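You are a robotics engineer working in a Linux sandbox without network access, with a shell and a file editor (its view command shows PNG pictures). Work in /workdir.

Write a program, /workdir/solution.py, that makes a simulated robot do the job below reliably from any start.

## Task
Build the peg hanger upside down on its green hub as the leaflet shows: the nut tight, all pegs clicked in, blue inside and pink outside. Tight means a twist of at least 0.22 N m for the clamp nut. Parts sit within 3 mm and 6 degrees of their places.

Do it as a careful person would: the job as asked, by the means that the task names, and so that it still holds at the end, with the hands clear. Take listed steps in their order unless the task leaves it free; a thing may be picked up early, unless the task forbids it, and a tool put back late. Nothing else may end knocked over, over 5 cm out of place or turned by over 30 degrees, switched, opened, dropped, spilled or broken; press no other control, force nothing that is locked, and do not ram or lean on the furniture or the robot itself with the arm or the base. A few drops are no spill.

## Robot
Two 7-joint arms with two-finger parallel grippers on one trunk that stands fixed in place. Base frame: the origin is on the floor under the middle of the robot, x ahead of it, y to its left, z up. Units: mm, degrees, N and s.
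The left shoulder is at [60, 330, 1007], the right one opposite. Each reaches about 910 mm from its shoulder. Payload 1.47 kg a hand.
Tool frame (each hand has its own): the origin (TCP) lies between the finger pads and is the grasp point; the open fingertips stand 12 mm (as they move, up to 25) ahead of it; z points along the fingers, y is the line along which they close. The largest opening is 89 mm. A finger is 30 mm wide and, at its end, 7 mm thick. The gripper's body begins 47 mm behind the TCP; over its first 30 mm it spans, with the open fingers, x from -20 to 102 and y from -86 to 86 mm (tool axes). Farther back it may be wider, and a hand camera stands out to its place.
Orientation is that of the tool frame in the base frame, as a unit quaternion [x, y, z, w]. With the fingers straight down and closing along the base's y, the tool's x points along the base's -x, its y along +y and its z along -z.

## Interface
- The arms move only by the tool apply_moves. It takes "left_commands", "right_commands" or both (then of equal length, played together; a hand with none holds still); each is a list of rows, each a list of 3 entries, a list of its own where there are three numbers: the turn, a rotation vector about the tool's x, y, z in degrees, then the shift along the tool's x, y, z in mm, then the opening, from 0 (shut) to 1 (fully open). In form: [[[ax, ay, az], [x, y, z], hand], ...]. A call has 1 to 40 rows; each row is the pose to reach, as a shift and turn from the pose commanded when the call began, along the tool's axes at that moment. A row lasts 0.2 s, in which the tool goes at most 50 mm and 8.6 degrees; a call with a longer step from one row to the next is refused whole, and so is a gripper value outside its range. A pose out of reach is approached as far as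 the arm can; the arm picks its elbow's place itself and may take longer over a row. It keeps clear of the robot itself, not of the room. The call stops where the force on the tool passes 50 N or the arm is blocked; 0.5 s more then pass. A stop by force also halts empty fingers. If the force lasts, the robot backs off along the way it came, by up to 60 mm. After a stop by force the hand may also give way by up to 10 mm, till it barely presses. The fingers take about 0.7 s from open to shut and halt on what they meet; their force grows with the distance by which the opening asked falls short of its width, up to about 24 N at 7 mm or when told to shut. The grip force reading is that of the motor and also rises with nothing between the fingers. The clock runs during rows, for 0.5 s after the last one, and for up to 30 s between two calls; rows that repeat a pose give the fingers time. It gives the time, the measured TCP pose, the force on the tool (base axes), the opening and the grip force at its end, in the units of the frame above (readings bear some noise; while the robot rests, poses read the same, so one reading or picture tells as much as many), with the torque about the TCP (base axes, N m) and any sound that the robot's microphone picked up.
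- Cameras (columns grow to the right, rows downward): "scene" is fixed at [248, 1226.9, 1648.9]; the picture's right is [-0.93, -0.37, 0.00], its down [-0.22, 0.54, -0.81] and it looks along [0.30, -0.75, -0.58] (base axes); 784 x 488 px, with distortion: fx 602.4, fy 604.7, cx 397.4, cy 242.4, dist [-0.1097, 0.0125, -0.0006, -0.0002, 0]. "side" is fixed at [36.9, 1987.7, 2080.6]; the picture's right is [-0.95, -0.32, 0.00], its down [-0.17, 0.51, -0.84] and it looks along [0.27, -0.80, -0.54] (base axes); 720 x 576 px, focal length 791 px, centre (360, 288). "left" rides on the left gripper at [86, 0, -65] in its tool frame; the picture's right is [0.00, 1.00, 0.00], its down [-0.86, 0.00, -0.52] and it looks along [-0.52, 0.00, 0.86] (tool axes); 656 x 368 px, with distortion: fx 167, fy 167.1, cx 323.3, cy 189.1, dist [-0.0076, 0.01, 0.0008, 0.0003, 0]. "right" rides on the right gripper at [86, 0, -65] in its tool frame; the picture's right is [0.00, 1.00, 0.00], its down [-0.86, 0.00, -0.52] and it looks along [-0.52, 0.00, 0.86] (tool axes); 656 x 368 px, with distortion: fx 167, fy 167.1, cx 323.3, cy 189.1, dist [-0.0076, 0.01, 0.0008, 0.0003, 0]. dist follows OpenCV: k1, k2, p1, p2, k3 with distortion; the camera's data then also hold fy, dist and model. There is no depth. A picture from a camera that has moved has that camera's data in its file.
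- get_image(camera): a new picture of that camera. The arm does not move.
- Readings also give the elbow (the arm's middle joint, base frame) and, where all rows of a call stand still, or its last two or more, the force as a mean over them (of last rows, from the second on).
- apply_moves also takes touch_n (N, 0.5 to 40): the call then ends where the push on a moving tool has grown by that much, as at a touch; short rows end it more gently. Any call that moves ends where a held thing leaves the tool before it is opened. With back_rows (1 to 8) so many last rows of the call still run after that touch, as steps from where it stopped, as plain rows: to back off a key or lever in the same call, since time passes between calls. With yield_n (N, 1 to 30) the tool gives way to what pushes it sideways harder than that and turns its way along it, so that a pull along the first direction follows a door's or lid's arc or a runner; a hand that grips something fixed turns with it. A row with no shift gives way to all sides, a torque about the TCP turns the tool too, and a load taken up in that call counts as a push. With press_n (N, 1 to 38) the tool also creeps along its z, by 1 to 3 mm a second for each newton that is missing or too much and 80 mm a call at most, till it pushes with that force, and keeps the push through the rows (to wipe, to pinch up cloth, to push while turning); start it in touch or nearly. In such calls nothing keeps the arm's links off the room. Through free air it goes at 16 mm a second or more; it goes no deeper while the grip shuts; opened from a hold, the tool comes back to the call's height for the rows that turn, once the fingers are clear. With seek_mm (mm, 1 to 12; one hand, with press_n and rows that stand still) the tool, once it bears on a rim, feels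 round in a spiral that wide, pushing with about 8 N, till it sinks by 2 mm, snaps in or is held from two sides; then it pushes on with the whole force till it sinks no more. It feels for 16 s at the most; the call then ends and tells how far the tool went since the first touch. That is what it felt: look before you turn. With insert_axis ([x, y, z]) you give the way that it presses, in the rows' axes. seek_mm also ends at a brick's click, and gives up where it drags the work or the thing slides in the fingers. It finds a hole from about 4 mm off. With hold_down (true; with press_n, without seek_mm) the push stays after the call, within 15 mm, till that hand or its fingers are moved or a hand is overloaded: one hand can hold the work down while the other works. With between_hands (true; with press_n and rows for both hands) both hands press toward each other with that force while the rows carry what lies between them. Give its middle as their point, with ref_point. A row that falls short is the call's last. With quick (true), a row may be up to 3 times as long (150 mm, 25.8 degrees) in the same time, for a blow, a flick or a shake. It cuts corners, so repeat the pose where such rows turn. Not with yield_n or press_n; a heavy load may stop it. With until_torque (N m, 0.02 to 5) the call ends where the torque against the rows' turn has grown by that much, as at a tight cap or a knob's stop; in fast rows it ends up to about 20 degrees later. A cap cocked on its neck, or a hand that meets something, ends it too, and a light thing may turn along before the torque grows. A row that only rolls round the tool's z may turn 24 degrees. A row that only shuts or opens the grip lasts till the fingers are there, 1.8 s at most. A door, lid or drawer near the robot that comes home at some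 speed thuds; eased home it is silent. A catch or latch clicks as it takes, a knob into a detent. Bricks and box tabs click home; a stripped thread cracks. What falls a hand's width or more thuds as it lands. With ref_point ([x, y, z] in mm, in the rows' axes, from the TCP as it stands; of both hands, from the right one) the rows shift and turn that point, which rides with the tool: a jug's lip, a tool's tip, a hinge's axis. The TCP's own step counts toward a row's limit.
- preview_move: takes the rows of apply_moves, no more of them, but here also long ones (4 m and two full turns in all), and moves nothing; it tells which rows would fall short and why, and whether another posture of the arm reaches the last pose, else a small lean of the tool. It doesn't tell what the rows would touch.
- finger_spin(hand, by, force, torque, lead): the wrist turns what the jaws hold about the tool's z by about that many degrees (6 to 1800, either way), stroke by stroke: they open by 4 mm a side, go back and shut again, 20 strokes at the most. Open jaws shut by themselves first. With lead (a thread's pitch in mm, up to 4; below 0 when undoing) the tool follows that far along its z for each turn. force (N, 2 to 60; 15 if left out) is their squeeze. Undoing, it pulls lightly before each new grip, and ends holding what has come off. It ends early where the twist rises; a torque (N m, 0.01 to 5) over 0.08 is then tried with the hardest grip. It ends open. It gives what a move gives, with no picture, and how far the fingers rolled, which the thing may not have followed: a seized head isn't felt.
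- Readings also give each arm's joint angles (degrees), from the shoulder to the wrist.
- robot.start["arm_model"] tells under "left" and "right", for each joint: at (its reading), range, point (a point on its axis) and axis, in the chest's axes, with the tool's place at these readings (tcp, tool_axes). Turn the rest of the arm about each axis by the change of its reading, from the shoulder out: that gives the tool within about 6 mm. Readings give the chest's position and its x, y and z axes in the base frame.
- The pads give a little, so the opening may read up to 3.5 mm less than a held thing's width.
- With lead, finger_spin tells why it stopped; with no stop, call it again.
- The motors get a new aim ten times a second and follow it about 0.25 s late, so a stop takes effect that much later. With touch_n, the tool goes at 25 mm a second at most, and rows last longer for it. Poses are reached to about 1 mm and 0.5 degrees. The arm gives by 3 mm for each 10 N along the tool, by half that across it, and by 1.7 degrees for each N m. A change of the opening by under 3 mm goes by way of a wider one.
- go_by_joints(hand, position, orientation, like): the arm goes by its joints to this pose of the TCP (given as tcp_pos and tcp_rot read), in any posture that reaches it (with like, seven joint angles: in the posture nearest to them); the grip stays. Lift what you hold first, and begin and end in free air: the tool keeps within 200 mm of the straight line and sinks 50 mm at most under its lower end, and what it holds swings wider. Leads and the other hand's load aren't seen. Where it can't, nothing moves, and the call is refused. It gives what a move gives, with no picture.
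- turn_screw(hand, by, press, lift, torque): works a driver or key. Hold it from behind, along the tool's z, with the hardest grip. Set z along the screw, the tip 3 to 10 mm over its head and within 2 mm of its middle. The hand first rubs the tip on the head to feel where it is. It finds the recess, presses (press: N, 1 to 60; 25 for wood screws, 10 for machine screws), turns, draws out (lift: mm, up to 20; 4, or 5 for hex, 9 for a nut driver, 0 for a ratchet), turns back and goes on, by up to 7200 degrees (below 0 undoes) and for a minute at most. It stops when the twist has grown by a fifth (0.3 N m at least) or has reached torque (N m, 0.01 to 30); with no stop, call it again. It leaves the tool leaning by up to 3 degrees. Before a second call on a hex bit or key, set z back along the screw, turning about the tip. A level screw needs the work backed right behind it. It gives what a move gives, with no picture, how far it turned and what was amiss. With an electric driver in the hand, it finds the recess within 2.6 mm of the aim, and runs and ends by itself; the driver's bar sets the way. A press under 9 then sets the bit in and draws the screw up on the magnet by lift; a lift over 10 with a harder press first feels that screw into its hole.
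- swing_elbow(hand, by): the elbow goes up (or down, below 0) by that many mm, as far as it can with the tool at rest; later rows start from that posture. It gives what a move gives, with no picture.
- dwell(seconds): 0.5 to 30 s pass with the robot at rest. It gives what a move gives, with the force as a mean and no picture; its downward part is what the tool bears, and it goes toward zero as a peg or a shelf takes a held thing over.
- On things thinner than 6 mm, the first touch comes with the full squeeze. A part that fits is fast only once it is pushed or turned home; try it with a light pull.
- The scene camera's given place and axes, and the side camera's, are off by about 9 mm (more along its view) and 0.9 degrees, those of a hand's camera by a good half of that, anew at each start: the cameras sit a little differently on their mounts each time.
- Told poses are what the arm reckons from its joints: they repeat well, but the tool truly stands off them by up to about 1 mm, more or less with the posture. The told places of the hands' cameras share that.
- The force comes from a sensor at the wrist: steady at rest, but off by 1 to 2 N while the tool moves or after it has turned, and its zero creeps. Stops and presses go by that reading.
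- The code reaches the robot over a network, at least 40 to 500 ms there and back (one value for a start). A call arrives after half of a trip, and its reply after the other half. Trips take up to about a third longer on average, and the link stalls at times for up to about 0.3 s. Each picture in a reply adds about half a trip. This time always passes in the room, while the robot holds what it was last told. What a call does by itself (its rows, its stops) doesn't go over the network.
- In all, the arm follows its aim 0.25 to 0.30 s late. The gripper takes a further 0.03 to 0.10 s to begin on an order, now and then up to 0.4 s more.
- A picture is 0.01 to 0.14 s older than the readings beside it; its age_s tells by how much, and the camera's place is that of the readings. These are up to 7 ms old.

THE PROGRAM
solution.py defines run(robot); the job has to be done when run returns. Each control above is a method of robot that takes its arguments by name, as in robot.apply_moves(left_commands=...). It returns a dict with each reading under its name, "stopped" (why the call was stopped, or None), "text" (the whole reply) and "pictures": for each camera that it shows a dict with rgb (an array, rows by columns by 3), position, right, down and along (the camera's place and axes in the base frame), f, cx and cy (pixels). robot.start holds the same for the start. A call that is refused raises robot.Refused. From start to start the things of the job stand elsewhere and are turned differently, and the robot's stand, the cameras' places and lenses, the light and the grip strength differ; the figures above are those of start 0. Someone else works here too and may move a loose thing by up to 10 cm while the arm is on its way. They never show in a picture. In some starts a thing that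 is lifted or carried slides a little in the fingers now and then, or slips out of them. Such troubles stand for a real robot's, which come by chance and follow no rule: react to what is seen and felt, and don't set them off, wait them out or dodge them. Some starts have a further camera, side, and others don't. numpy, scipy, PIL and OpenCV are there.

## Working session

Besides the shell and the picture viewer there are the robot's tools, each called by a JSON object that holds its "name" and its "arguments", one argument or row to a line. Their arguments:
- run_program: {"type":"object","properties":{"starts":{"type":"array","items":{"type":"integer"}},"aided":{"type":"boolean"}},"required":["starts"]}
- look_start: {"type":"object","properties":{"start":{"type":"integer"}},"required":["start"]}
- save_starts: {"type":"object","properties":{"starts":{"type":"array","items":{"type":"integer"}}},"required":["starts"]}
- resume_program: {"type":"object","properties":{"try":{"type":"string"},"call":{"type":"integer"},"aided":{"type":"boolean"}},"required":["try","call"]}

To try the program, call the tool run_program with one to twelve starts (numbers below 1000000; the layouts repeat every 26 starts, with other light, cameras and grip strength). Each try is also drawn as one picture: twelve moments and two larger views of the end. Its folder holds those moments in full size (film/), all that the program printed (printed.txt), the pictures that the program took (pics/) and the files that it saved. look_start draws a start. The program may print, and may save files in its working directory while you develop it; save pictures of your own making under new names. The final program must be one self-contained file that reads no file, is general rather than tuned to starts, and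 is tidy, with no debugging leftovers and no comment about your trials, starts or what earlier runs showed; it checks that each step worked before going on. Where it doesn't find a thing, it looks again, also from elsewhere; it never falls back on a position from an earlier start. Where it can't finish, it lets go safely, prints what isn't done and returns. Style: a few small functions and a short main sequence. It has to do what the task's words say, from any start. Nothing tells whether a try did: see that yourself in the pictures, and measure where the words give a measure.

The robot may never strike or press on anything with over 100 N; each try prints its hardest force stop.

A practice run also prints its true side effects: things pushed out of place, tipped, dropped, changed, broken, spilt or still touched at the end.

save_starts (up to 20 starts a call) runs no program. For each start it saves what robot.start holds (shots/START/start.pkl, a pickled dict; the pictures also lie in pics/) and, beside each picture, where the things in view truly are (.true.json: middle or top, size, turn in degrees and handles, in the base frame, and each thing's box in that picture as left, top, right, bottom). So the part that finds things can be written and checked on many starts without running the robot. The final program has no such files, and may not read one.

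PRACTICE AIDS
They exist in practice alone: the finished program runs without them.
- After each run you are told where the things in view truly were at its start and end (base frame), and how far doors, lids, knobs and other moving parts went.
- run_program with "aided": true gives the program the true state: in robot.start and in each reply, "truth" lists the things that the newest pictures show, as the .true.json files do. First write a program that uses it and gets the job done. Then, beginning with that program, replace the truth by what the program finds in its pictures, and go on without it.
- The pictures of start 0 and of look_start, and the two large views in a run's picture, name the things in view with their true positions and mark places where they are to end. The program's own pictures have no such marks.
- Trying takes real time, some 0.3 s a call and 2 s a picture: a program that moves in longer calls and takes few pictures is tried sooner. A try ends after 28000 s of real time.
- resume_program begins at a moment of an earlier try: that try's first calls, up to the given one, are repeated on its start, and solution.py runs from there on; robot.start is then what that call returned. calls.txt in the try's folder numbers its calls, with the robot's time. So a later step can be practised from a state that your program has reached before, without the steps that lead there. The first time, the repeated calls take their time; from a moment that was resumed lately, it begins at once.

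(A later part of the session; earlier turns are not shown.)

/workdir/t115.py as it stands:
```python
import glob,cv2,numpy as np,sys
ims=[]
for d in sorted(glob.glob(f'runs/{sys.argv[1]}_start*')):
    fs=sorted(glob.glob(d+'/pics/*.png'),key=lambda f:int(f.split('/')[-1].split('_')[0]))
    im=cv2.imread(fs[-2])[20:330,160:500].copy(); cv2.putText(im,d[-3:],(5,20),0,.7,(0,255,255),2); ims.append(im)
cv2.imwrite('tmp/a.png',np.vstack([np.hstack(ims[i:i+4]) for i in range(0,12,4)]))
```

{"name": "run_program", "arguments": {
  "starts": [218,219,220,221,222,223,224,225,226,227,228,229]
}}

```text
start 218: the program ran to its end; ended at 1186 s after 613 calls; force stops 0; side effects: none; picture: runs/044_start218/film.png
truly, at the start (base frame, mm): hanger arm middle [753.0, 96.0, 727.0], turned 83.0 degrees; hanger arm middle [548.0, 266.0, 727.0], turned 85.0 degrees; hanger arm middle [706.0, 228.0, 727.0], turned -14.0 degrees; hanger arm middle [459.0, 113.0, 727.0], turned 165.0 degrees; hanger arm middle [596.0, 108.0, 727.0], turned -90.0 degrees; swivel peg middle [482.0, -335.0, 767.0], turned 0.0 degrees; swivel peg middle [530.0, -335.0, 767.0], turned 0.0 degrees; swivel peg middle [578.0, -395.0, 767.0], turned 0.0 degrees; swivel peg middle [626.0, -335.0, 767.0], turned 0.0 degrees; swivel peg middle [482.0, -395.0, 767.0], turned 0.0 degrees; swivel peg middle [674.0, -395.0, 767.0], turned 0.0 degrees; swivel peg middle [578.0, -335.0, 767.0], turned 0.0 degrees; swivel peg middle [674.0, -335.0, 767.0], turned 0.0 degrees; swivel peg middle [626.0, -395.0, 767.0], turned 0.0 degrees; swivel peg middle [530.0, -395.0, 767.0], turned 0.0 degrees; clamp nut middle [419.0, -62.0, 731.0], turned -32.0 degrees
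truly, at the end (base frame, mm): hanger arm middle [518.0, 6.0, 801.0], turned 144.0 degrees; hanger arm middle [622.0, 39.0, 801.0], turned 73.0 degrees; hanger arm middle [517.0, -105.0, 801.0], turned -144.0 degrees; hanger arm middle [621.0, -138.0, 801.0], turned -72.0 degrees; hanger arm middle [687.0, -50.0, 801.0], turned 0.0 degrees; swivel peg middle [623.0, -145.0, 840.0], turned -73.0 degrees; swivel peg middle [751.0, -50.0, 840.0], turned 179.0 degrees; swivel peg middle [693.0, -50.0, 840.0], turned 179.0 degrees; swivel peg middle [641.0, -200.0, 840.0], turned 108.0 degrees; swivel peg middle [512.0, 10.0, 840.0], turned 144.0 degrees; swivel peg middle [465.0, 44.0, 840.0], turned 144.0 degrees; swivel peg middle [512.0, -108.0, 840.0], turned 35.0 degrees; swivel peg middle [465.0, -143.0, 840.0], turned -143.0 degrees; swivel peg middle [624.0, 46.0, 840.0], turned 72.0 degrees; swivel peg middle [641.0, 101.0, 840.0], turned -107.0 degrees; clamp nut middle [593.0, -49.0, 817.0], turned -49.0 degrees
The peg hanger is built.

start 219: the program ran to its end; ended at 1194 s after 583 calls; force stops 0; side effects: none; picture: runs/044_start219/film.png
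truly, at the start (base frame, mm): hanger arm middle [497.0, 388.0, 727.0], turned 91.0 degrees; hanger arm middle [713.0, 118.0, 727.0], turned -166.0 degrees; hanger arm middle [590.0, 267.0, 727.0], turned -13.0 degrees; hanger arm middle [832.0, 352.0, 727.0], turned 91.0 degrees; hanger arm middle [802.0, 235.0, 727.0], turned 174.0 degrees; swivel peg middle [582.0, -285.0, 767.0], turned 0.0 degrees; swivel peg middle [630.0, -285.0, 767.0], turned 0.0 degrees; swivel peg middle [678.0, -345.0, 767.0], turned 0.0 degrees; swivel peg middle [726.0, -285.0, 767.0], turned 0.0 degrees; swivel peg middle [582.0, -345.0, 767.0], turned 0.0 degrees; swivel peg middle [774.0, -345.0, 767.0], turned 0.0 degrees; swivel peg middle [678.0, -285.0, 767.0], turned 0.0 degrees; swivel peg middle [774.0, -285.0, 767.0], turned 0.0 degrees; swivel peg middle [726.0, -345.0, 767.0], turned 0.0 degrees; swivel peg middle [630.0, -345.0, 767.0], turned 0.0 degrees; clamp nut middle [659.0, -468.0, 731.0], turned -142.0 degrees
truly, at the end (base frame, mm): hanger arm middle [617.0, -55.0, 801.0], turned -144.0 degrees; hanger arm middle [722.0, 89.0, 801.0], turned 73.0 degrees; hanger arm middle [723.0, -88.0, 801.0], turned -71.0 degrees; hanger arm middle [787.0, 0.0, 801.0], turned 0.0 degrees; hanger arm middle [618.0, 55.0, 801.0], turned 145.0 degrees; swivel peg middle [724.0, 95.0, 840.0], turned 72.0 degrees; swivel peg middle [741.0, 151.0, 840.0], turned 71.0 degrees; swivel peg middle [613.0, 59.0, 840.0], turned 145.0 degrees; swivel peg middle [565.0, -93.0, 840.0], turned 35.0 degrees; swivel peg middle [794.0, 1.0, 840.0], turned 0.0 degrees; swivel peg middle [565.0, 92.0, 840.0], turned 144.0 degrees; swivel peg middle [612.0, -58.0, 840.0], turned 36.0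 degrees; swivel peg middle [744.0, -149.0, 840.0], turned -71.0 degrees; swivel peg middle [725.0, -94.0, 840.0], turned -72.0 degrees; swivel peg middle [852.0, 1.0, 840.0], turned -1.0 degrees; clamp nut middle [693.0, 0.0, 817.0], turned -161.0 degrees
The peg hanger is built.

start 220: the program ran to its end; ended at 1626 s after 753 calls; force stops 0; side effects: none; picture: runs/044_start220/film.png
truly, at the start (base frame, mm): hanger arm middle [476.0, 253.0, 727.0], turned 97.0 degrees; hanger arm middle [733.0, 113.0, 727.0], turned 76.0 degrees; hanger arm middle [471.0, 489.0, 727.0], turned -102.0 degrees; hanger arm middle [609.0, 190.0, 727.0], turned -22.0 degrees; hanger arm middle [679.0, 347.0, 727.0], turned -44.0 degrees; swivel peg middle [532.0, -235.0, 767.0], turned 0.0 degrees; swivel peg middle [580.0, -235.0, 767.0], turned 0.0 degrees; swivel peg middle [628.0, -295.0, 767.0], turned 0.0 degrees; swivel peg middle [676.0, -235.0, 767.0], turned 0.0 degrees; swivel peg middle [532.0, -295.0, 767.0], turned 0.0 degrees; swivel peg middle [724.0, -295.0, 767.0], turned 0.0 degrees; swivel peg middle [628.0, -235.0, 767.0], turned 0.0 degrees; swivel peg middle [724.0, -235.0, 767.0], turned 0.0 degrees; swivel peg middle [676.0, -295.0, 767.0], turned 0.0 degrees; swivel peg middle [580.0, -295.0, 767.0], turned 0.0 degrees; clamp nut middle [615.0, -120.0, 731.0], turned 47.0 degrees
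truly, at the end (base frame, mm): hanger arm middle [568.0, -5.0, 801.0], turned -144.0 degrees; hanger arm middle [672.0, 138.0, 801.0], turned 72.0 degrees; hanger arm middle [673.0, -39.0, 801.0], turned -72.0 degrees; hanger arm middle [736.0, 49.0, 801.0], turned 0.0 degrees; hanger arm middle [568.0, 104.0, 801.0], turned 145.0 degrees; swivel peg middle [743.0, 49.0, 840.0], turned 0.0 degrees; swivel peg middle [692.0, 200.0, 840.0], turned -108.0 degrees; swivel peg middle [563.0, -9.0, 840.0], turned 35.0 degrees; swivel peg middle [693.0, -100.0, 840.0], turned 108.0 degrees; swivel peg middle [675.0, -45.0, 840.0], turned -71.0 degrees; swivel peg middle [516.0, -43.0, 840.0], turned 36.0 degrees; swivel peg middle [674.0, 145.0, 840.0], turned 73.0 degrees; swivel peg middle [515.0, 141.0, 840.0], turned 145.0 degrees; swivel peg middle [562.0, 108.0, 840.0], turned 143.0 degrees; swivel peg middle [801.0, 49.0, 840.0], turned -1.0 degrees; clamp nut middle [643.0, 50.0, 817.0], turned 30.0 degrees
Looking again: a hanger arm isn't in its place.
The peg hanger is built.

start 221: the program ran to its end; ended at 1150 s after 626 calls; force stops 0; side effects: none; picture: runs/044_start221/film.png
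truly, at the start (base frame, mm): hanger arm middle [530.0, 357.0, 727.0], turned 120.0 degrees; hanger arm middle [771.0, 404.0, 727.0], turned 93.0 degrees; hanger arm middle [613.0, 464.0, 727.0], turned 91.0 degrees; hanger arm middle [670.0, 496.0, 727.0], turned 92.0 degrees; hanger arm middle [720.0, 459.0, 727.0], turned 84.0 degrees; swivel peg middle [532.0, -135.0, 767.0], turned 0.0 degrees; swivel peg middle [580.0, -135.0, 767.0], turned 0.0 degrees; swivel peg middle [628.0, -195.0, 767.0], turned 0.0 degrees; swivel peg middle [676.0, -135.0, 767.0], turned 0.0 degrees; swivel peg middle [532.0, -195.0, 767.0], turned 0.0 degrees; swivel peg middle [724.0, -195.0, 767.0], turned 0.0 degrees; swivel peg middle [628.0, -135.0, 767.0], turned 0.0 degrees; swivel peg middle [724.0, -135.0, 767.0], turned 0.0 degrees; swivel peg middle [676.0, -195.0, 767.0], turned 0.0 degrees; swivel peg middle [580.0, -195.0, 767.0], turned 0.0 degrees; clamp nut middle [572.0, -345.0, 731.0], turned -118.0 degrees
truly, at the end (base frame, mm): hanger arm middle [672.0, 62.0, 801.0], turned -72.0 degrees; hanger arm middle [568.0, 205.0, 801.0], turned 144.0 degrees; hanger arm middle [568.0, 95.0, 801.0], turned -144.0 degrees; hanger arm middle [671.0, 239.0, 801.0], turned 73.0 degrees; hanger arm middle [737.0, 151.0, 801.0], turned 1.0 degrees; swivel peg middle [674.0, 55.0, 840.0], turned -71.0 degrees; swivel peg middle [691.0, 300.0, 840.0], turned 72.0 degrees; swivel peg middle [563.0, 209.0, 840.0], turned 143.0 degrees; swivel peg middle [516.0, 243.0, 840.0], turned 143.0 degrees; swivel peg middle [673.0, 245.0, 840.0], turned 72.0 degrees; swivel peg middle [516.0, 56.0, 840.0], turned 37.0 degrees; swivel peg middle [743.0, 151.0, 840.0], turned 1.0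 degrees; swivel peg middle [693.0, 0.0, 840.0], turned 107.0 degrees; swivel peg middle [563.0, 91.0, 840.0], turned -145.0 degrees; swivel peg middle [801.0, 152.0, 840.0], turned 1.0 degrees; clamp nut middle [643.0, 150.0, 817.0], turned -133.0 degrees
The peg hanger is built.

start 222: the program ran to its end; ended at 2019 s after 929 calls; force stops 0; side effects: none; picture: runs/044_start222/film.png
truly, at the start (base frame, mm): hanger arm middle [504.0, 348.0, 727.0], turned 76.0 degrees; hanger arm middle [800.0, 202.0, 727.0], turned -79.0 degrees; hanger arm middle [603.0, 109.0, 727.0], turned 86.0 degrees; hanger arm middle [618.0, 299.0, 727.0], turned 88.0 degrees; hanger arm middle [703.0, 289.0, 727.0], turned -99.0 degrees; swivel peg middle [532.0, -335.0, 767.0], turned 0.0 degrees; swivel peg middle [580.0, -335.0, 767.0], turned 0.0 degrees; swivel peg middle [628.0, -395.0, 767.0], turned 0.0 degrees; swivel peg middle [676.0, -335.0, 767.0], turned 0.0 degrees; swivel peg middle [532.0, -395.0, 767.0], turned 0.0 degrees; swivel peg middle [724.0, -395.0, 767.0], turned 0.0 degrees; swivel peg middle [628.0, -335.0, 767.0], turned 0.0 degrees; swivel peg middle [724.0, -335.0, 767.0], turned 0.0 degrees; swivel peg middle [676.0, -395.0, 767.0], turned 0.0 degrees; swivel peg middle [580.0, -395.0, 767.0], turned 0.0 degrees; clamp nut middle [525.0, -49.0, 731.0], turned -86.0 degrees
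truly, at the end (base frame, mm): hanger arm middle [568.0, -104.0, 801.0], turned -144.0 degrees; hanger arm middle [737.0, -50.0, 801.0], turned 0.0 degrees; hanger arm middle [672.0, -138.0, 801.0], turned -72.0 degrees; hanger arm middle [569.0, 6.0, 801.0], turned 143.0 degrees; hanger arm middle [673.0, 40.0, 801.0], turned 72.0 degrees; swivel peg middle [675.0, 46.0, 840.0], turned -108.0 degrees; swivel peg middle [693.0, 101.0, 840.0], turned -108.0 degrees; swivel peg middle [563.0, -108.0, 840.0], turned -144.0 degrees; swivel peg middle [516.0, -142.0, 840.0], turned 37.0 degrees; swivel peg middle [674.0, -144.0, 840.0], turned 109.0 degrees; swivel peg middle [517.0, 44.0, 840.0], turned 144.0 degrees; swivel peg middle [743.0, -50.0, 840.0], turned 180.0 degrees; swivel peg middle [692.0, -199.0, 840.0], turned -73.0 degrees; swivel peg middle [563.0, 10.0, 840.0], turned 144.0 degrees; swivel peg middle [801.0, -50.0, 840.0], turned 0.0 degrees; clamp nut middle [643.0, -49.0, 817.0], turned -101.0 degrees
Looking again: a part slipped out of the fingers.
Looking again: a part slipped out of the fingers.
The peg hanger is built.

start 223: the program ran to its end; ended at 1397 s after 749 calls; force stops 0; side effects: none; picture: runs/044_start223/film.png
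truly, at the start (base frame, mm): hanger arm middle [466.0, 60.0, 727.0], turned 72.0 degrees; hanger arm middle [582.0, 206.0, 727.0], turned -127.0 degrees; hanger arm middle [793.0, 19.0, 727.0], turned 125.0 degrees; hanger arm middle [672.0, 243.0, 727.0], turned -100.0 degrees; hanger arm middle [765.0, 348.0, 727.0], turned 80.0 degrees; swivel peg middle [532.0, -335.0, 767.0], turned 0.0 degrees; swivel peg middle [580.0, -335.0, 767.0], turned 0.0 degrees; swivel peg middle [628.0, -395.0, 767.0], turned 0.0 degrees; swivel peg middle [676.0, -335.0, 767.0], turned 0.0 degrees; swivel peg middle [532.0, -395.0, 767.0], turned 0.0 degrees; swivel peg middle [724.0, -395.0, 767.0], turned 0.0 degrees; swivel peg middle [628.0, -335.0, 767.0], turned 0.0 degrees; swivel peg middle [724.0, -335.0, 767.0], turned 0.0 degrees; swivel peg middle [676.0, -395.0, 767.0], turned 0.0 degrees; swivel peg middle [580.0, -395.0, 767.0], turned 0.0 degrees; clamp nut middle [616.0, -188.0, 731.0], turned 155.0 degrees
truly, at the end (base frame, mm): hanger arm middle [672.0, -138.0, 801.0], turned -72.0 degrees; hanger arm middle [736.0, -49.0, 801.0], turned 0.0 degrees; hanger arm middle [567.0, -105.0, 801.0], turned -144.0 degrees; hanger arm middle [567.0, 6.0, 801.0], turned 145.0 degrees; hanger arm middle [672.0, 40.0, 801.0], turned 72.0 degrees; swivel peg middle [674.0, 46.0, 840.0], turned -108.0 degrees; swivel peg middle [801.0, -49.0, 840.0], turned -179.0 degrees; swivel peg middle [674.0, -144.0, 840.0], turned -72.0 degrees; swivel peg middle [692.0, 101.0, 840.0], turned 71.0 degrees; swivel peg middle [562.0, -108.0, 840.0], turned -143.0 degrees; swivel peg middle [515.0, 43.0, 840.0], turned -35.0 degrees; swivel peg middle [743.0, -49.0, 840.0],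 turned -180.0 degrees; swivel peg middle [516.0, -143.0, 840.0], turned -143.0 degrees; swivel peg middle [562.0, 9.0, 840.0], turned 144.0 degrees; swivel peg middle [692.0, -199.0, 840.0], turned -70.0 degrees; clamp nut middle [643.0, -49.0, 817.0], turned 135.0 degrees
Looking again: a move was refused (the rows must be a list of 1 to 40 entries).
Looking again: a part slipped out of the fingers.
The peg hanger is built.

start 224: the program ran to its end; ended at 1401 s after 684 calls; force stops 0; side effects: none; picture: runs/044_start224/film.png
truly, at the start (base frame, mm): hanger arm middle [523.0, 516.0, 727.0], turned 98.0 degrees; hanger arm middle [541.0, 364.0, 727.0], turned -158.0 degrees; hanger arm middle [665.0, 454.0, 727.0], turned 87.0 degrees; hanger arm middle [742.0, 123.0, 727.0], turned 89.0 degrees; hanger arm middle [774.0, 331.0, 727.0], turned 85.0 degrees; swivel peg middle [532.0, -235.0, 767.0], turned 0.0 degrees; swivel peg middle [580.0, -235.0, 767.0], turned 0.0 degrees; swivel peg middle [628.0, -295.0, 767.0], turned 0.0 degrees; swivel peg middle [676.0, -235.0, 767.0], turned 0.0 degrees; swivel peg middle [532.0, -295.0, 767.0], turned 0.0 degrees; swivel peg middle [724.0, -295.0, 767.0], turned 0.0 degrees; swivel peg middle [628.0, -235.0, 767.0], turned 0.0 degrees; swivel peg middle [724.0, -235.0, 767.0], turned 0.0 degrees; swivel peg middle [676.0, -295.0, 767.0], turned 0.0 degrees; swivel peg middle [580.0, -295.0, 767.0], turned 0.0 degrees; clamp nut middle [564.0, 181.0, 731.0], turned 57.0 degrees
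truly, at the end (base frame, mm): hanger arm middle [736.0, 49.0, 801.0], turned 0.0 degrees; hanger arm middle [670.0, -39.0, 801.0], turned -73.0 degrees; hanger arm middle [673.0, 138.0, 801.0], turned 71.0 degrees; hanger arm middle [567.0, -4.0, 801.0], turned -145.0 degrees; hanger arm middle [568.0, 106.0, 801.0], turned 144.0 degrees; swivel peg middle [675.0, 144.0, 840.0], turned 72.0 degrees; swivel peg middle [800.0, 48.0, 840.0], turned 1.0 degrees; swivel peg middle [672.0, -45.0, 840.0], turned -72.0 degrees; swivel peg middle [514.0, -41.0, 840.0], turned 36.0 degrees; swivel peg middle [562.0, -8.0, 840.0], turned 36.0 degrees; swivel peg middle [516.0, 144.0, 840.0], turned -36.0 degrees; swivel peg middle [742.0, 49.0, 840.0], turned -2.0 degrees; swivel peg middle [689.0, -101.0, 840.0], turned -72.0 degrees; swivel peg middle [563.0, 110.0, 840.0], turned 143.0 degrees; swivel peg middle [694.0, 199.0, 840.0], turned -108.0 degrees; clamp nut middle [643.0, 50.0, 817.0], turned 11.0 degrees
The peg hanger is built.

start 225: the program ran to its end; ended at 1127 s after 605 calls; force stops 0; side effects: none; picture: runs/044_start225/film.png
truly, at the start (base frame, mm): hanger arm middle [537.0, 173.0, 727.0], turned -170.0 degrees; hanger arm middle [552.0, 393.0, 727.0], turned -125.0 degrees; hanger arm middle [420.0, 282.0, 727.0], turned -90.0 degrees; hanger arm middle [718.0, 128.0, 727.0], turned -84.0 degrees; hanger arm middle [694.0, 394.0, 727.0], turned -132.0 degrees; swivel peg middle [482.0, -285.0, 767.0], turned 0.0 degrees; swivel peg middle [530.0, -285.0, 767.0], turned 0.0 degrees; swivel peg middle [578.0, -345.0, 767.0], turned 0.0 degrees; swivel peg middle [626.0, -285.0, 767.0], turned 0.0 degrees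; swivel peg middle [482.0, -345.0, 767.0], turned 0.0 degrees; swivel peg middle [674.0, -345.0, 767.0], turned 0.0 degrees; swivel peg middle [578.0, -285.0, 767.0], turned 0.0 degrees; swivel peg middle [674.0, -285.0, 767.0], turned 0.0 degrees; swivel peg middle [626.0, -345.0, 767.0], turned 0.0 degrees; swivel peg middle [530.0, -345.0, 767.0], turned 0.0 degrees; clamp nut middle [790.0, -83.0, 731.0], turned 92.0 degrees
truly, at the end (base frame, mm): hanger arm middle [518.0, -56.0, 801.0], turned -143.0 degrees; hanger arm middle [517.0, 54.0, 801.0], turned 145.0 degrees; hanger arm middle [623.0, -88.0, 801.0], turned -71.0 degrees; hanger arm middle [686.0, 2.0, 801.0], turned 1.0 degrees; hanger arm middle [621.0, 89.0, 801.0], turned 73.0 degrees; swivel peg middle [693.0, 2.0, 840.0], turned -179.0 degrees; swivel peg middle [751.0, 3.0, 840.0], turned 0.0 degrees; swivel peg middle [513.0, -60.0, 840.0], turned 36.0 degrees; swivel peg middle [643.0, -149.0, 840.0], turned 108.0 degrees; swivel peg middle [625.0, -94.0, 840.0], turned 108.0 degrees; swivel peg middle [464.0, 92.0, 840.0], turned -36.0 degrees; swivel peg middle [623.0, 95.0, 840.0], turned -107.0 degrees; swivel peg middle [467.0, -95.0, 840.0], turned 37.0 degrees; swivel peg middle [511.0, 58.0, 840.0], turned 144.0 degrees; swivel peg middle [640.0, 151.0, 840.0], turned -108.0 degrees; clamp nut middle [593.0, 0.0, 817.0], turned 87.0 degrees
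The peg hanger is built.

start 226: the program ran to its end; ended at 1204 s after 585 calls; force stops 0; side effects: none; picture: runs/044_start226/film.png
truly, at the start (base frame, mm): hanger arm middle [504.0, 353.0, 727.0], turned -155.0 degrees; hanger arm middle [481.0, 533.0, 727.0], turned -101.0 degrees; hanger arm middle [626.0, 484.0, 727.0], turned 73.0 degrees; hanger arm middle [720.0, 301.0, 727.0], turned 97.0 degrees; hanger arm middle [755.0, 532.0, 727.0], turned -106.0 degrees; swivel peg middle [482.0, -135.0, 767.0], turned 0.0 degrees; swivel peg middle [530.0, -135.0, 767.0], turned 0.0 degrees; swivel peg middle [578.0, -195.0, 767.0], turned 0.0 degrees; swivel peg middle [626.0, -135.0, 767.0], turned 0.0 degrees; swivel peg middle [482.0, -195.0, 767.0], turned 0.0 degrees; swivel peg middle [674.0, -195.0, 767.0], turned 0.0 degrees; swivel peg middle [578.0, -135.0, 767.0], turned 0.0 degrees; swivel peg middle [674.0, -135.0, 767.0], turned 0.0 degrees; swivel peg middle [626.0, -195.0, 767.0], turned 0.0 degrees; swivel peg middle [530.0, -195.0, 767.0], turned 0.0 degrees; clamp nut middle [408.0, -157.0, 731.0], turned -88.0 degrees
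truly, at the end (base frame, mm): hanger arm middle [517.0, 204.0, 801.0], turned 145.0 degrees; hanger arm middle [622.0, 61.0, 801.0], turned -71.0 degrees; hanger arm middle [621.0, 239.0, 801.0], turned 73.0 degrees; hanger arm middle [686.0, 152.0, 801.0], turned 1.0 degrees; hanger arm middle [518.0, 94.0, 801.0], turned -143.0 degrees; swivel peg middle [692.0, 152.0, 840.0], turned 2.0 degrees; swivel peg middle [750.0, 154.0, 840.0], turned -178.0 degrees; swivel peg middle [513.0, 90.0, 840.0], turned 36.0 degrees; swivel peg middle [643.0, 0.0, 840.0], turned -71.0 degrees; swivel peg middle [623.0, 245.0, 840.0], turned 72.0 degrees; swivel peg middle [464.0, 241.0, 840.0], turned 145.0 degrees; swivel peg middle [624.0, 55.0, 840.0], turned -72.0 degrees; swivel peg middle [466.0, 56.0, 840.0], turned 36.0 degrees; swivel peg middle [512.0, 208.0, 840.0], turned 145.0 degrees; swivel peg middle [640.0, 300.0, 840.0], turned 72.0 degrees; clamp nut middle [593.0, 150.0, 817.0], turned -102.0 degrees
The peg hanger is built.

start 227: the program ran to its end; ended at 1106 s after 614 calls; force stops 0; side effects: none; picture: runs/044_start227/film.png
truly, at the start (base frame, mm): hanger arm middle [384.0, -26.0, 727.0], turned 79.0 degrees; hanger arm middle [490.0, 175.0, 727.0], turned -121.0 degrees; hanger arm middle [413.0, 283.0, 727.0], turned -91.0 degrees; hanger arm middle [666.0, 140.0, 727.0], turned 86.0 degrees; hanger arm middle [669.0, 394.0, 727.0], turned -132.0 degrees; swivel peg middle [432.0, -285.0, 767.0], turned 0.0 degrees; swivel peg middle [480.0, -285.0, 767.0], turned 0.0 degrees; swivel peg middle [528.0, -345.0, 767.0], turned 0.0 degrees; swivel peg middle [576.0, -285.0, 767.0], turned 0.0 degrees; swivel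 peg middle [432.0, -345.0, 767.0], turned 0.0 degrees; swivel peg middle [624.0, -345.0, 767.0], turned 0.0 degrees; swivel peg middle [528.0, -285.0, 767.0], turned 0.0 degrees; swivel peg middle [624.0, -285.0, 767.0], turned 0.0 degrees; swivel peg middle [576.0, -345.0, 767.0], turned 0.0 degrees; swivel peg middle [480.0, -345.0, 767.0], turned 0.0 degrees; clamp nut middle [750.0, -63.0, 731.0], turned -15.0 degrees
truly, at the end (base frame, mm): hanger arm middle [572.0, -88.0, 801.0], turned -72.0 degrees; hanger arm middle [467.0, 56.0, 801.0], turned 144.0 degrees; hanger arm middle [467.0, -54.0, 801.0], turned -144.0 degrees; hanger arm middle [571.0, 90.0, 801.0], turned 73.0 degrees; hanger arm middle [636.0, 1.0, 801.0], turned 1.0 degrees; swivel peg middle [462.0, -58.0, 840.0], turned 36.0 degrees; swivel peg middle [701.0, 2.0, 840.0], turned -179.0 degrees; swivel peg middle [573.0, 96.0, 840.0], turned 73.0 degrees; swivel peg middle [592.0, -149.0, 840.0], turned -73.0 degrees; swivel peg middle [643.0, 1.0, 840.0], turned 1.0 degrees; swivel peg middle [415.0, 94.0, 840.0], turned 144.0 degrees; swivel peg middle [574.0, -94.0, 840.0], turned -72.0 degrees; swivel peg middle [415.0, -92.0, 840.0], turned 36.0 degrees; swivel peg middle [462.0, 60.0, 840.0], turned 143.0 degrees; swivel peg middle [590.0, 152.0, 840.0], turned -107.0 degrees; clamp nut middle [543.0, 1.0, 817.0], turned -20.0 degrees
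The peg hanger is built.

start 228: the program ran to its end; ended at 1378 s after 755 calls; force stops 0; side effects: none; picture: runs/044_start228/film.png
truly, at the start (base frame, mm): hanger arm middle [563.0, 252.0, 727.0], turned 51.0 degrees; hanger arm middle [694.0, 343.0, 727.0], turned 66.0 degrees; hanger arm middle [862.0, 359.0, 727.0], turned -89.0 degrees; hanger arm middle [578.0, 521.0, 727.0], turned 146.0 degrees; hanger arm middle [780.0, 312.0, 727.0], turned -105.0 degrees; swivel peg middle [582.0, -185.0, 767.0], turned 0.0 degrees; swivel peg middle [630.0, -185.0, 767.0], turned 0.0 degrees; swivel peg middle [678.0, -245.0, 767.0], turned 0.0 degrees; swivel peg middle [726.0, -185.0, 767.0], turned 0.0 degrees; swivel peg middle [582.0, -245.0, 767.0], turned 0.0 degrees; swivel peg middle [774.0, -245.0, 767.0], turned 0.0 degrees; swivel peg middle [678.0, -185.0, 767.0], turned 0.0 degrees; swivel peg middle [774.0, -185.0, 767.0], turned 0.0 degrees; swivel peg middle [726.0, -245.0, 767.0], turned 0.0 degrees; swivel peg middle [630.0, -245.0, 767.0], turned 0.0 degrees; clamp nut middle [575.0, -76.0, 731.0], turned -91.0 degrees
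truly, at the end (base frame, mm): hanger arm middle [617.0, 154.0, 801.0], turned 145.0 degrees; hanger arm middle [786.0, 101.0, 801.0], turned 0.0 degrees; hanger arm middle [721.0, 190.0, 801.0], turned 73.0 degrees; hanger arm middle [723.0, 12.0, 801.0], turned -71.0 degrees; hanger arm middle [618.0, 45.0, 801.0], turned -143.0 degrees; swivel peg middle [723.0, 196.0, 840.0], turned -107.0 degrees; swivel peg middle [740.0, 252.0, 840.0], turned 72.0 degrees; swivel peg middle [793.0, 101.0, 840.0], turned -1.0 degrees; swivel peg middle [744.0, -49.0, 840.0], turned -69.0 degrees; swivel peg middle [612.0, 158.0, 840.0], turned -35.0 degrees; swivel peg middle [566.0, 7.0, 840.0], turned 37.0 degrees; swivel peg middle [725.0, 6.0, 840.0], turned -72.0 degrees; swivel peg middle [565.0, 192.0, 840.0], turned 145.0 degrees; swivel peg middle [613.0, 41.0, 840.0], turned 37.0 degrees; swivel peg middle [851.0, 101.0, 840.0], turned -2.0 degrees; clamp nut middle [693.0, 100.0, 817.0], turned -93.0 degrees
Looking again: a part slipped out of the fingers.
The peg hanger is built.

start 229: the program ran to its end; ended at 1333 s after 614 calls; force stops 0; side effects: none; picture: runs/044_start229/film.png
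truly, at the start (base frame, mm): hanger arm middle [527.0, 209.0, 727.0], turned -78.0 degrees; hanger arm middle [453.0, 256.0, 727.0], turned -96.0 degrees; hanger arm middle [595.0, 208.0, 727.0], turned 95.0 degrees; hanger arm middle [299.0, 395.0, 727.0], turned -104.0 degrees; hanger arm middle [396.0, 426.0, 727.0], turned -91.0 degrees; swivel peg middle [332.0, -235.0, 767.0], turned 0.0 degrees; swivel peg middle [380.0, -235.0, 767.0], turned 0.0 degrees; swivel peg middle [428.0, -295.0, 767.0], turned 0.0 degrees; swivel peg middle [476.0, -235.0, 767.0], turned 0.0 degrees; swivel peg middle [332.0, -295.0, 767.0], turned 0.0 degrees; swivel peg middle [524.0, -295.0, 767.0], turned 0.0 degrees; swivel peg middle [428.0, -235.0, 767.0], turned 0.0 degrees; swivel peg middle [524.0, -235.0, 767.0], turned 0.0 degrees; swivel peg middle [476.0, -295.0, 767.0], turned 0.0 degrees; swivel peg middle [380.0, -295.0, 767.0], turned 0.0 degrees; clamp nut middle [602.0, -135.0, 731.0], turned -82.0 degrees
truly, at the end (base frame, mm): hanger arm middle [536.0, 50.0, 801.0], turned 0.0 degrees; hanger arm middle [472.0, 140.0, 801.0], turned 73.0 degrees; hanger arm middle [367.0, 106.0, 801.0], turned 144.0 degrees; hanger arm middle [471.0, -38.0, 801.0], turned -72.0 degrees; hanger arm middle [367.0, -4.0, 801.0], turned -145.0 degrees; swivel peg middle [542.0, 50.0, 840.0], turned 0.0 degrees; swivel peg middle [491.0, -99.0, 840.0], turned -72.0 degrees; swivel peg middle [474.0, 146.0, 840.0], turned 72.0 degrees; swivel peg middle [315.0, 143.0, 840.0], turned -36.0 degrees; swivel peg middle [473.0, -44.0, 840.0], turned -71.0 degrees; swivel peg middle [491.0, 201.0, 840.0], turned 73.0 degrees; swivel peg middle [362.0, -8.0, 840.0], turned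 -144.0 degrees; swivel peg middle [600.0, 50.0, 840.0], turned 0.0 degrees; swivel peg middle [362.0, 109.0, 840.0], turned 144.0 degrees; swivel peg middle [314.0, -41.0, 840.0], turned -144.0 degrees; clamp nut middle [443.0, 51.0, 817.0], turned -97.0 degrees
The peg hanger is built.
```

```bash
cd /workdir; python3 t115.py 044; python3 - <<'E'
import numpy as np
# true end places: hub (from the nut), outer pegs, arm middles
R={206:((643,0),[(691,151),(693,-149),(515,92),(517,-94),(801,1)]),207:((693,1),[(852,1),(565,-91),(742,-150),(743,150),(566,93)]),
208:((643,100),[(695,249),(691,-50),(516,194),(513,9),(801,99)]),209:((643,50),[(801,53),(693,-99),(515,142),(515,-42),(690,201)]),
210:((542,0),[(701,1),(414,92),(591,-150),(414,-93),(590,150)]),211:((443,51),[(492,-99),(316,144),(602,51),(492,202),(316,-42)]),
212:((643,0),[(693,150),(690,-151),(516,94),(515,-92),(801,0)]),213:((542,101),[(700,101),(592,-49),(414,193),(415,8),(591,251)]),
214:((493,0),[(541,-149),(365,-92),(651,-1),(543,151),(365,94)]),215:((693,0),[(565,-91),(567,94),(743,151),(742,-149),(851,2)]),
216:((543,50),[(701,51),(592,-99),(415,143),(416,-43),(591,201)]),217:((643,150),[(691,301),(801,149),(516,56),(693,0),(515,242)]),
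218:((593,-49),[(751,-50),(641,-200),(465,44),(465,-143),(641,101)]),219:((693,0),[(741,151),(565,-93),(565,92),(744,-149),(852,1)]),
220:((643,50),[(692,200),(693,-100),(516,-43),(515,141),(801,49)]),221:((643,150),[(691,300),(516,243),(516,56),(693,0),(801,152)]),
222:((643,-49),[(693,101),(516,-142),(517,44),(692,-199),(801,-50)]),223:((643,-49),[(801,-49),(692,101),(515,43),(516,-143),(692,-199)]),
224:((643,50),[(800,48),(514,-41),(516,144),(689,-101),(694,199)]),225:((593,0),[(751,3),(643,-149),(464,92),(467,-95),(640,151)]),
226:((593,150),[(750,154),(643,0),(464,241),(466,56),(640,300)]),227:((543,1),[(701,2),(592,-149),(415,94),(415,-92),(590,152)]),
228:((693,100),[(740,252),(744,-49),(566,7),(565,192),(851,101)]),229:((443,51),[(491,-99),(315,143),(491,201),(600,50),(314,-41)])}
for s,(c,p) in R.items():
    z=np.array([complex(*q) for q in p])-complex(*c); a=(np.degrees(np.angle(z))+36)%72-36
    e=lambda off: abs(abs(z)*np.exp(1j*np.radians(a-off))-158.5).max()
    print(s,f'star turned {a.mean():+.1f} deg; worst outer peg: against the jig {e(0):.1f}, against the turned star {e(a.mean()):.1f}')
E
python3 - <<'E'
import glob,json,numpy as np
for s in (220,223):
    d=f'/workdir/runs/044_start{s}'
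    fs=[f for f in sorted(glob.glob(d+'/pics/*.json'),key=lambda f:int(f.split('/')[-1].split('_')[0])) if not f.split('/')[-1].startswith('000')]
    g=[c for c in (l.split() for l in open(d+'/calls.txt')) if c[-1]=='get_image']
    print(s,end=': ')
    for f,c in list(zip(fs,g))[26:72]:
        j=json.load(open(f)); print(f.split('/')[-1][:-5],c[0],np.round(j['position']).astype(int).tolist(),end=' | ')
    print()
E
```

```text
206 star turned +0.5 deg; worst outer peg: against the jig 2.4, against the turned star 1.5
207 star turned -0.2 deg; worst outer peg: against the jig 2.0, against the turned star 1.8
208 star turned -0.7 deg; worst outer peg: against the jig 3.5, against the turned star 1.7
209 star turned +0.5 deg; worst outer peg: against the jig 3.0, against the turned star 2.3
210 star turned +0.2 deg; worst outer peg: against the jig 1.2, against the turned star 1.0
211 star turned +0.0 deg; worst outer peg: against the jig 1.2, against the turned star 1.3
212 star turned -0.4 deg; worst outer peg: against the jig 2.0, against the turned star 1.2
213 star turned +0.2 deg; worst outer peg: against the jig 1.3, against the turned star 1.1
214 star turned -0.3 deg; worst outer peg: against the jig 2.0, against the turned star 2.0
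215 star turned -0.1 deg; worst outer peg: against the jig 2.4, against the turned star 2.4
216 star turned +0.2 deg; worst outer peg: against the jig 1.7, against the turned star 1.7
217 star turned +0.2 deg; worst outer peg: against the jig 1.5, against the turned star 1.8
218 star turned -0.0 deg; worst outer peg: against the jig 1.2, against the turned star 1.3
219 star turned +0.4 deg; worst outer peg: against the jig 2.7, against the turned star 1.7
220 star turned +0.2 deg; worst outer peg: against the jig 2.2, against the turned star 1.9
221 star turned +0.3 deg; worst outer peg: against the jig 2.1, against the turned star 1.9
222 star turned -0.2 deg; worst outer peg: against the jig 2.2, against the turned star 2.0
223 star turned +0.2 deg; worst outer peg: against the jig 1.5, against the turned star 1.1
224 star turned -0.8 deg; worst outer peg: against the jig 3.0, against the turned star 1.5
225 star turned +0.8 deg; worst outer peg: against the jig 3.0, against the turned star 1.5
226 star turned +0.8 deg; worst outer peg: against the jig 4.3, against the turned star 2.4
227 star turned +0.2 deg; worst outer peg: against the jig 2.0, against the turned star 1.4
228 star turned +0.5 deg; worst outer peg: against the jig 2.7, against the turned star 1.5
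229 star turned -0.1 deg; worst outer peg: against the jig 1.8, against the turned star 1.6
220: 139_left 113 [699, 141, 862] | 151_left 123 [559, -10, 927] | 158_left 129 [558, -9, 932] | 166_left 136 [652, 84, 1002] | 170_left 140 [642, 49, 1025] | 174_left 144 [621, 21, 1002] | 177_left 146 [581, 79, 1046] | 180_left 149 [526, 20, 1002] | 189_left 157 [592, 158, 1002] | 192_left 160 [581, 79, 1046] | 196_left 164 [561, 211, 1017] | 201_left 168 [604, 288, 975] | 205_left 172 [612, 379, 1061] | 209_left 176 [589, 468, 975] | 215_right 181 [564, -120, 1015] | 221_right 187 [588, -191, 974] | 226_right 191 [612, -280, 1061] | 230_right 195 [605, -372, 974] | 237_right 201 [730, -115, 976] | 239_right 203 [694, -395, 996] | 243_right 207 [513, -430, 1001] | 251_right 214 [512, -70, 980] | 253_right 216 [613, -165, 965] | 259_right 222 [519, -94, 963] | 266_right 228 [641, -106, 903] | 269_right 231 [725, -95, 893] | 274_left 236 [729, 207, 977] | 277_left 239 [695, 487, 997] | 282_left 243 [512, 530, 1001] | 289_left 250 [512, 169, 981] | 291_left 252 [573, 258, 935] | 298_left 258 [490, 181, 950] | 304_left 264 [573, 244, 894] | 307_left 267 [733, 191, 893] | 312_left 271 [433, -16, 936] | 315_left 274 [570, -106, 937] | 317_left 276 [590, -21, 992] | 319_left 278 [660, 31, 937] | 322_left 281 [524, 121, 937] | 326_left 284 [595, 100, 907] | 335_left 293 [640, 42, 904] | 340_left 298 [642, 44, 909] | 349_left 306 [501, 232, 823] | 362_left 318 [621, 50, 888] | 367_left 323 [621, 50, 893] | 372_left 328 [487, 152, 840] | 
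223: 136_left 112 [824, -25, 874] | 147_left 121 [611, -75, 939] | 152_left 126 [610, -74, 944] | 164_right 136 [454, 18, 859] | 176_right 147 [660, -100, 923] | 182_right 152 [662, -106, 934] | 190_left 159 [657, 304, 824] | 201_left 169 [614, -50, 889] | 206_left 174 [612, -51, 894] | 215_left 182 [690, 341, 840] | 224_left 190 [649, -54, 906] | 229_left 195 [649, -54, 910] | 234_left 200 [748, 247, 840] | 242_left 207 [641, -58, 904] | 247_left 212 [641, -57, 907] | 252_left 216 [658, -18, 1001] | 255_left 219 [644, -51, 1024] | 258_left 222 [619, -77, 1002] | 266_right 229 [704, -188, 848] | 273_right 236 [729, -50, 919] | 287_right 247 [729, -62, 919] | 292_right 252 [623, -20, 1001] | 296_right 256 [644, -49, 1024] | 301_right 260 [653, -84, 1001] | 309_right 268 [622, -21, 1000] | 313_right 272 [644, -49, 1024] | 317_right 276 [654, -85, 1002] | 377_right 333 [623, -21, 1002] | 381_right 337 [644, -49, 1024] | 385_right 341 [654, -85, 1002] | 400_left 355 [657, -18, 1001] | 403_left 358 [644, -51, 1024] | 406_left 361 [619, -78, 1002] | 414_right 368 [722, -335, 894] | 422_right 376 [648, -49, 946] | 427_right 381 [649, -50, 962] | 433_right 387 [627, -340, 893] | 443_right 396 [649, -34, 931] | 454_left 407 [694, 340, 934] | 462_right 414 [646, -40, 970] | 471_left 423 [701, 340, 928] | 479_right 431 [706, -291, 864] | 489_right 440 [564, -212, 1015] | 494_right 445 [606, -288, 974] | 498_right 449 [614, -380, 1061] | 502_right 453 [590, -468, 975] | 
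```

View /workdir/tmp/a.png

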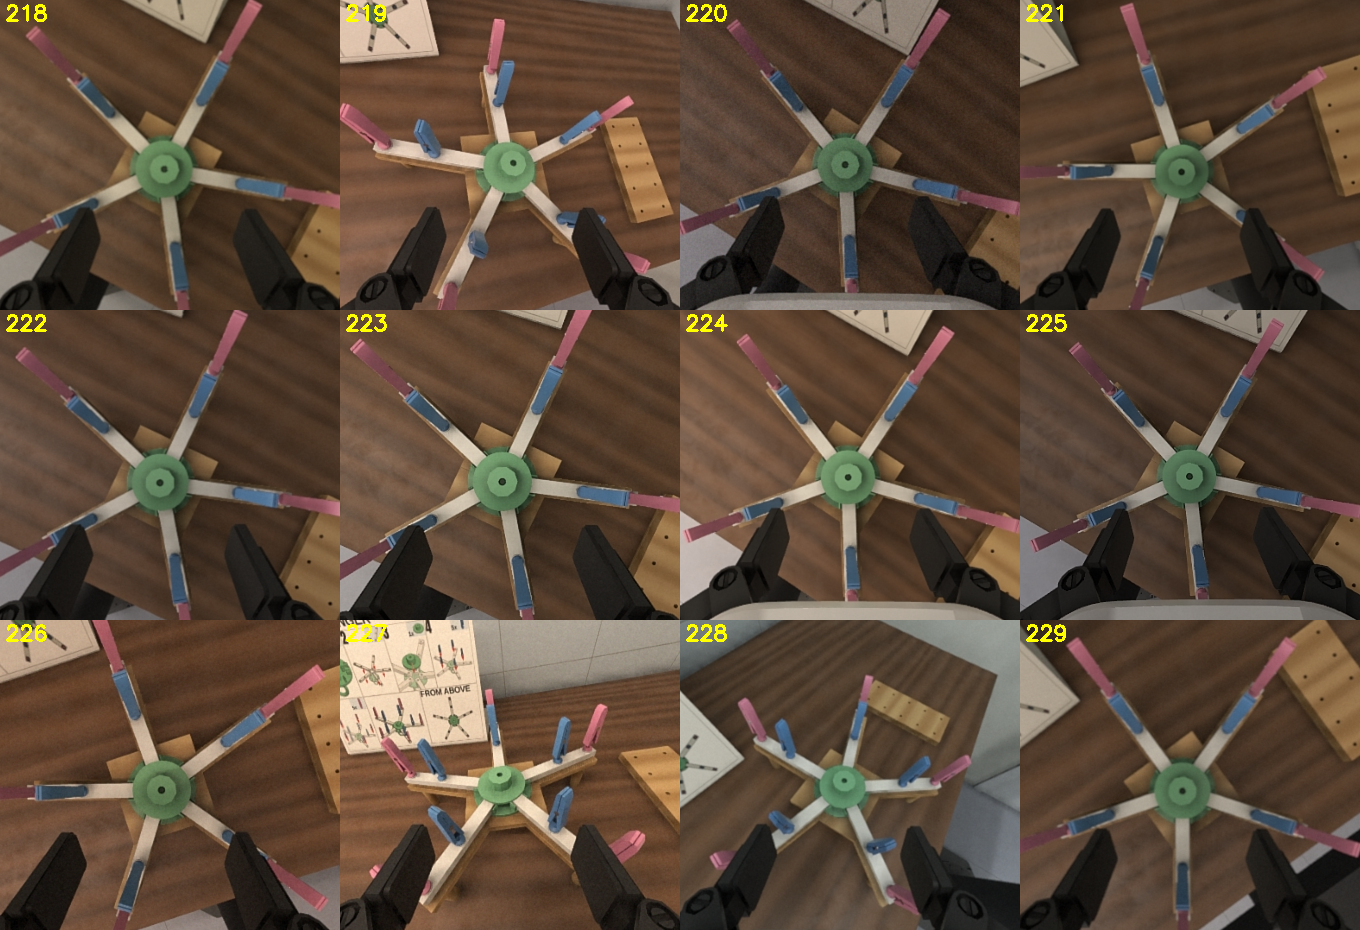

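```bash
cd /workdir && cmp solution.py old/sol_042.py && echo "identical to validated version" && python3 -m py_compile solution.py && echo compiles && wc -l solution.py && grep -nE "open\(|pickle|truth|imread|np\.load|imwrite" solution.py | head
```

```text
identical to validated version
compiles
1640 solution.py
771:    def is_open(self, points):
777:        return self.is_open(part.middle()) and all(np.linalg.norm(part.middle() - other.middle()) > 9 for other in self.parts)
870:        top, room = top[self.is_open(top)], points + np.arange(0, 160, cell)[:, None] * Z
872:        return search(np.where(self.is_open(points), carve(pictures, room, COLOURS[kind], self.points()), -1), room, kind)
918:                                    for part in find_upright(clear, points, kind) if self.is_open(part.middle())]
1134:                and bench.from_edge(apply(pose, shape)).min() > 15 and bench.is_open(apply(pose, shape)).all())
```

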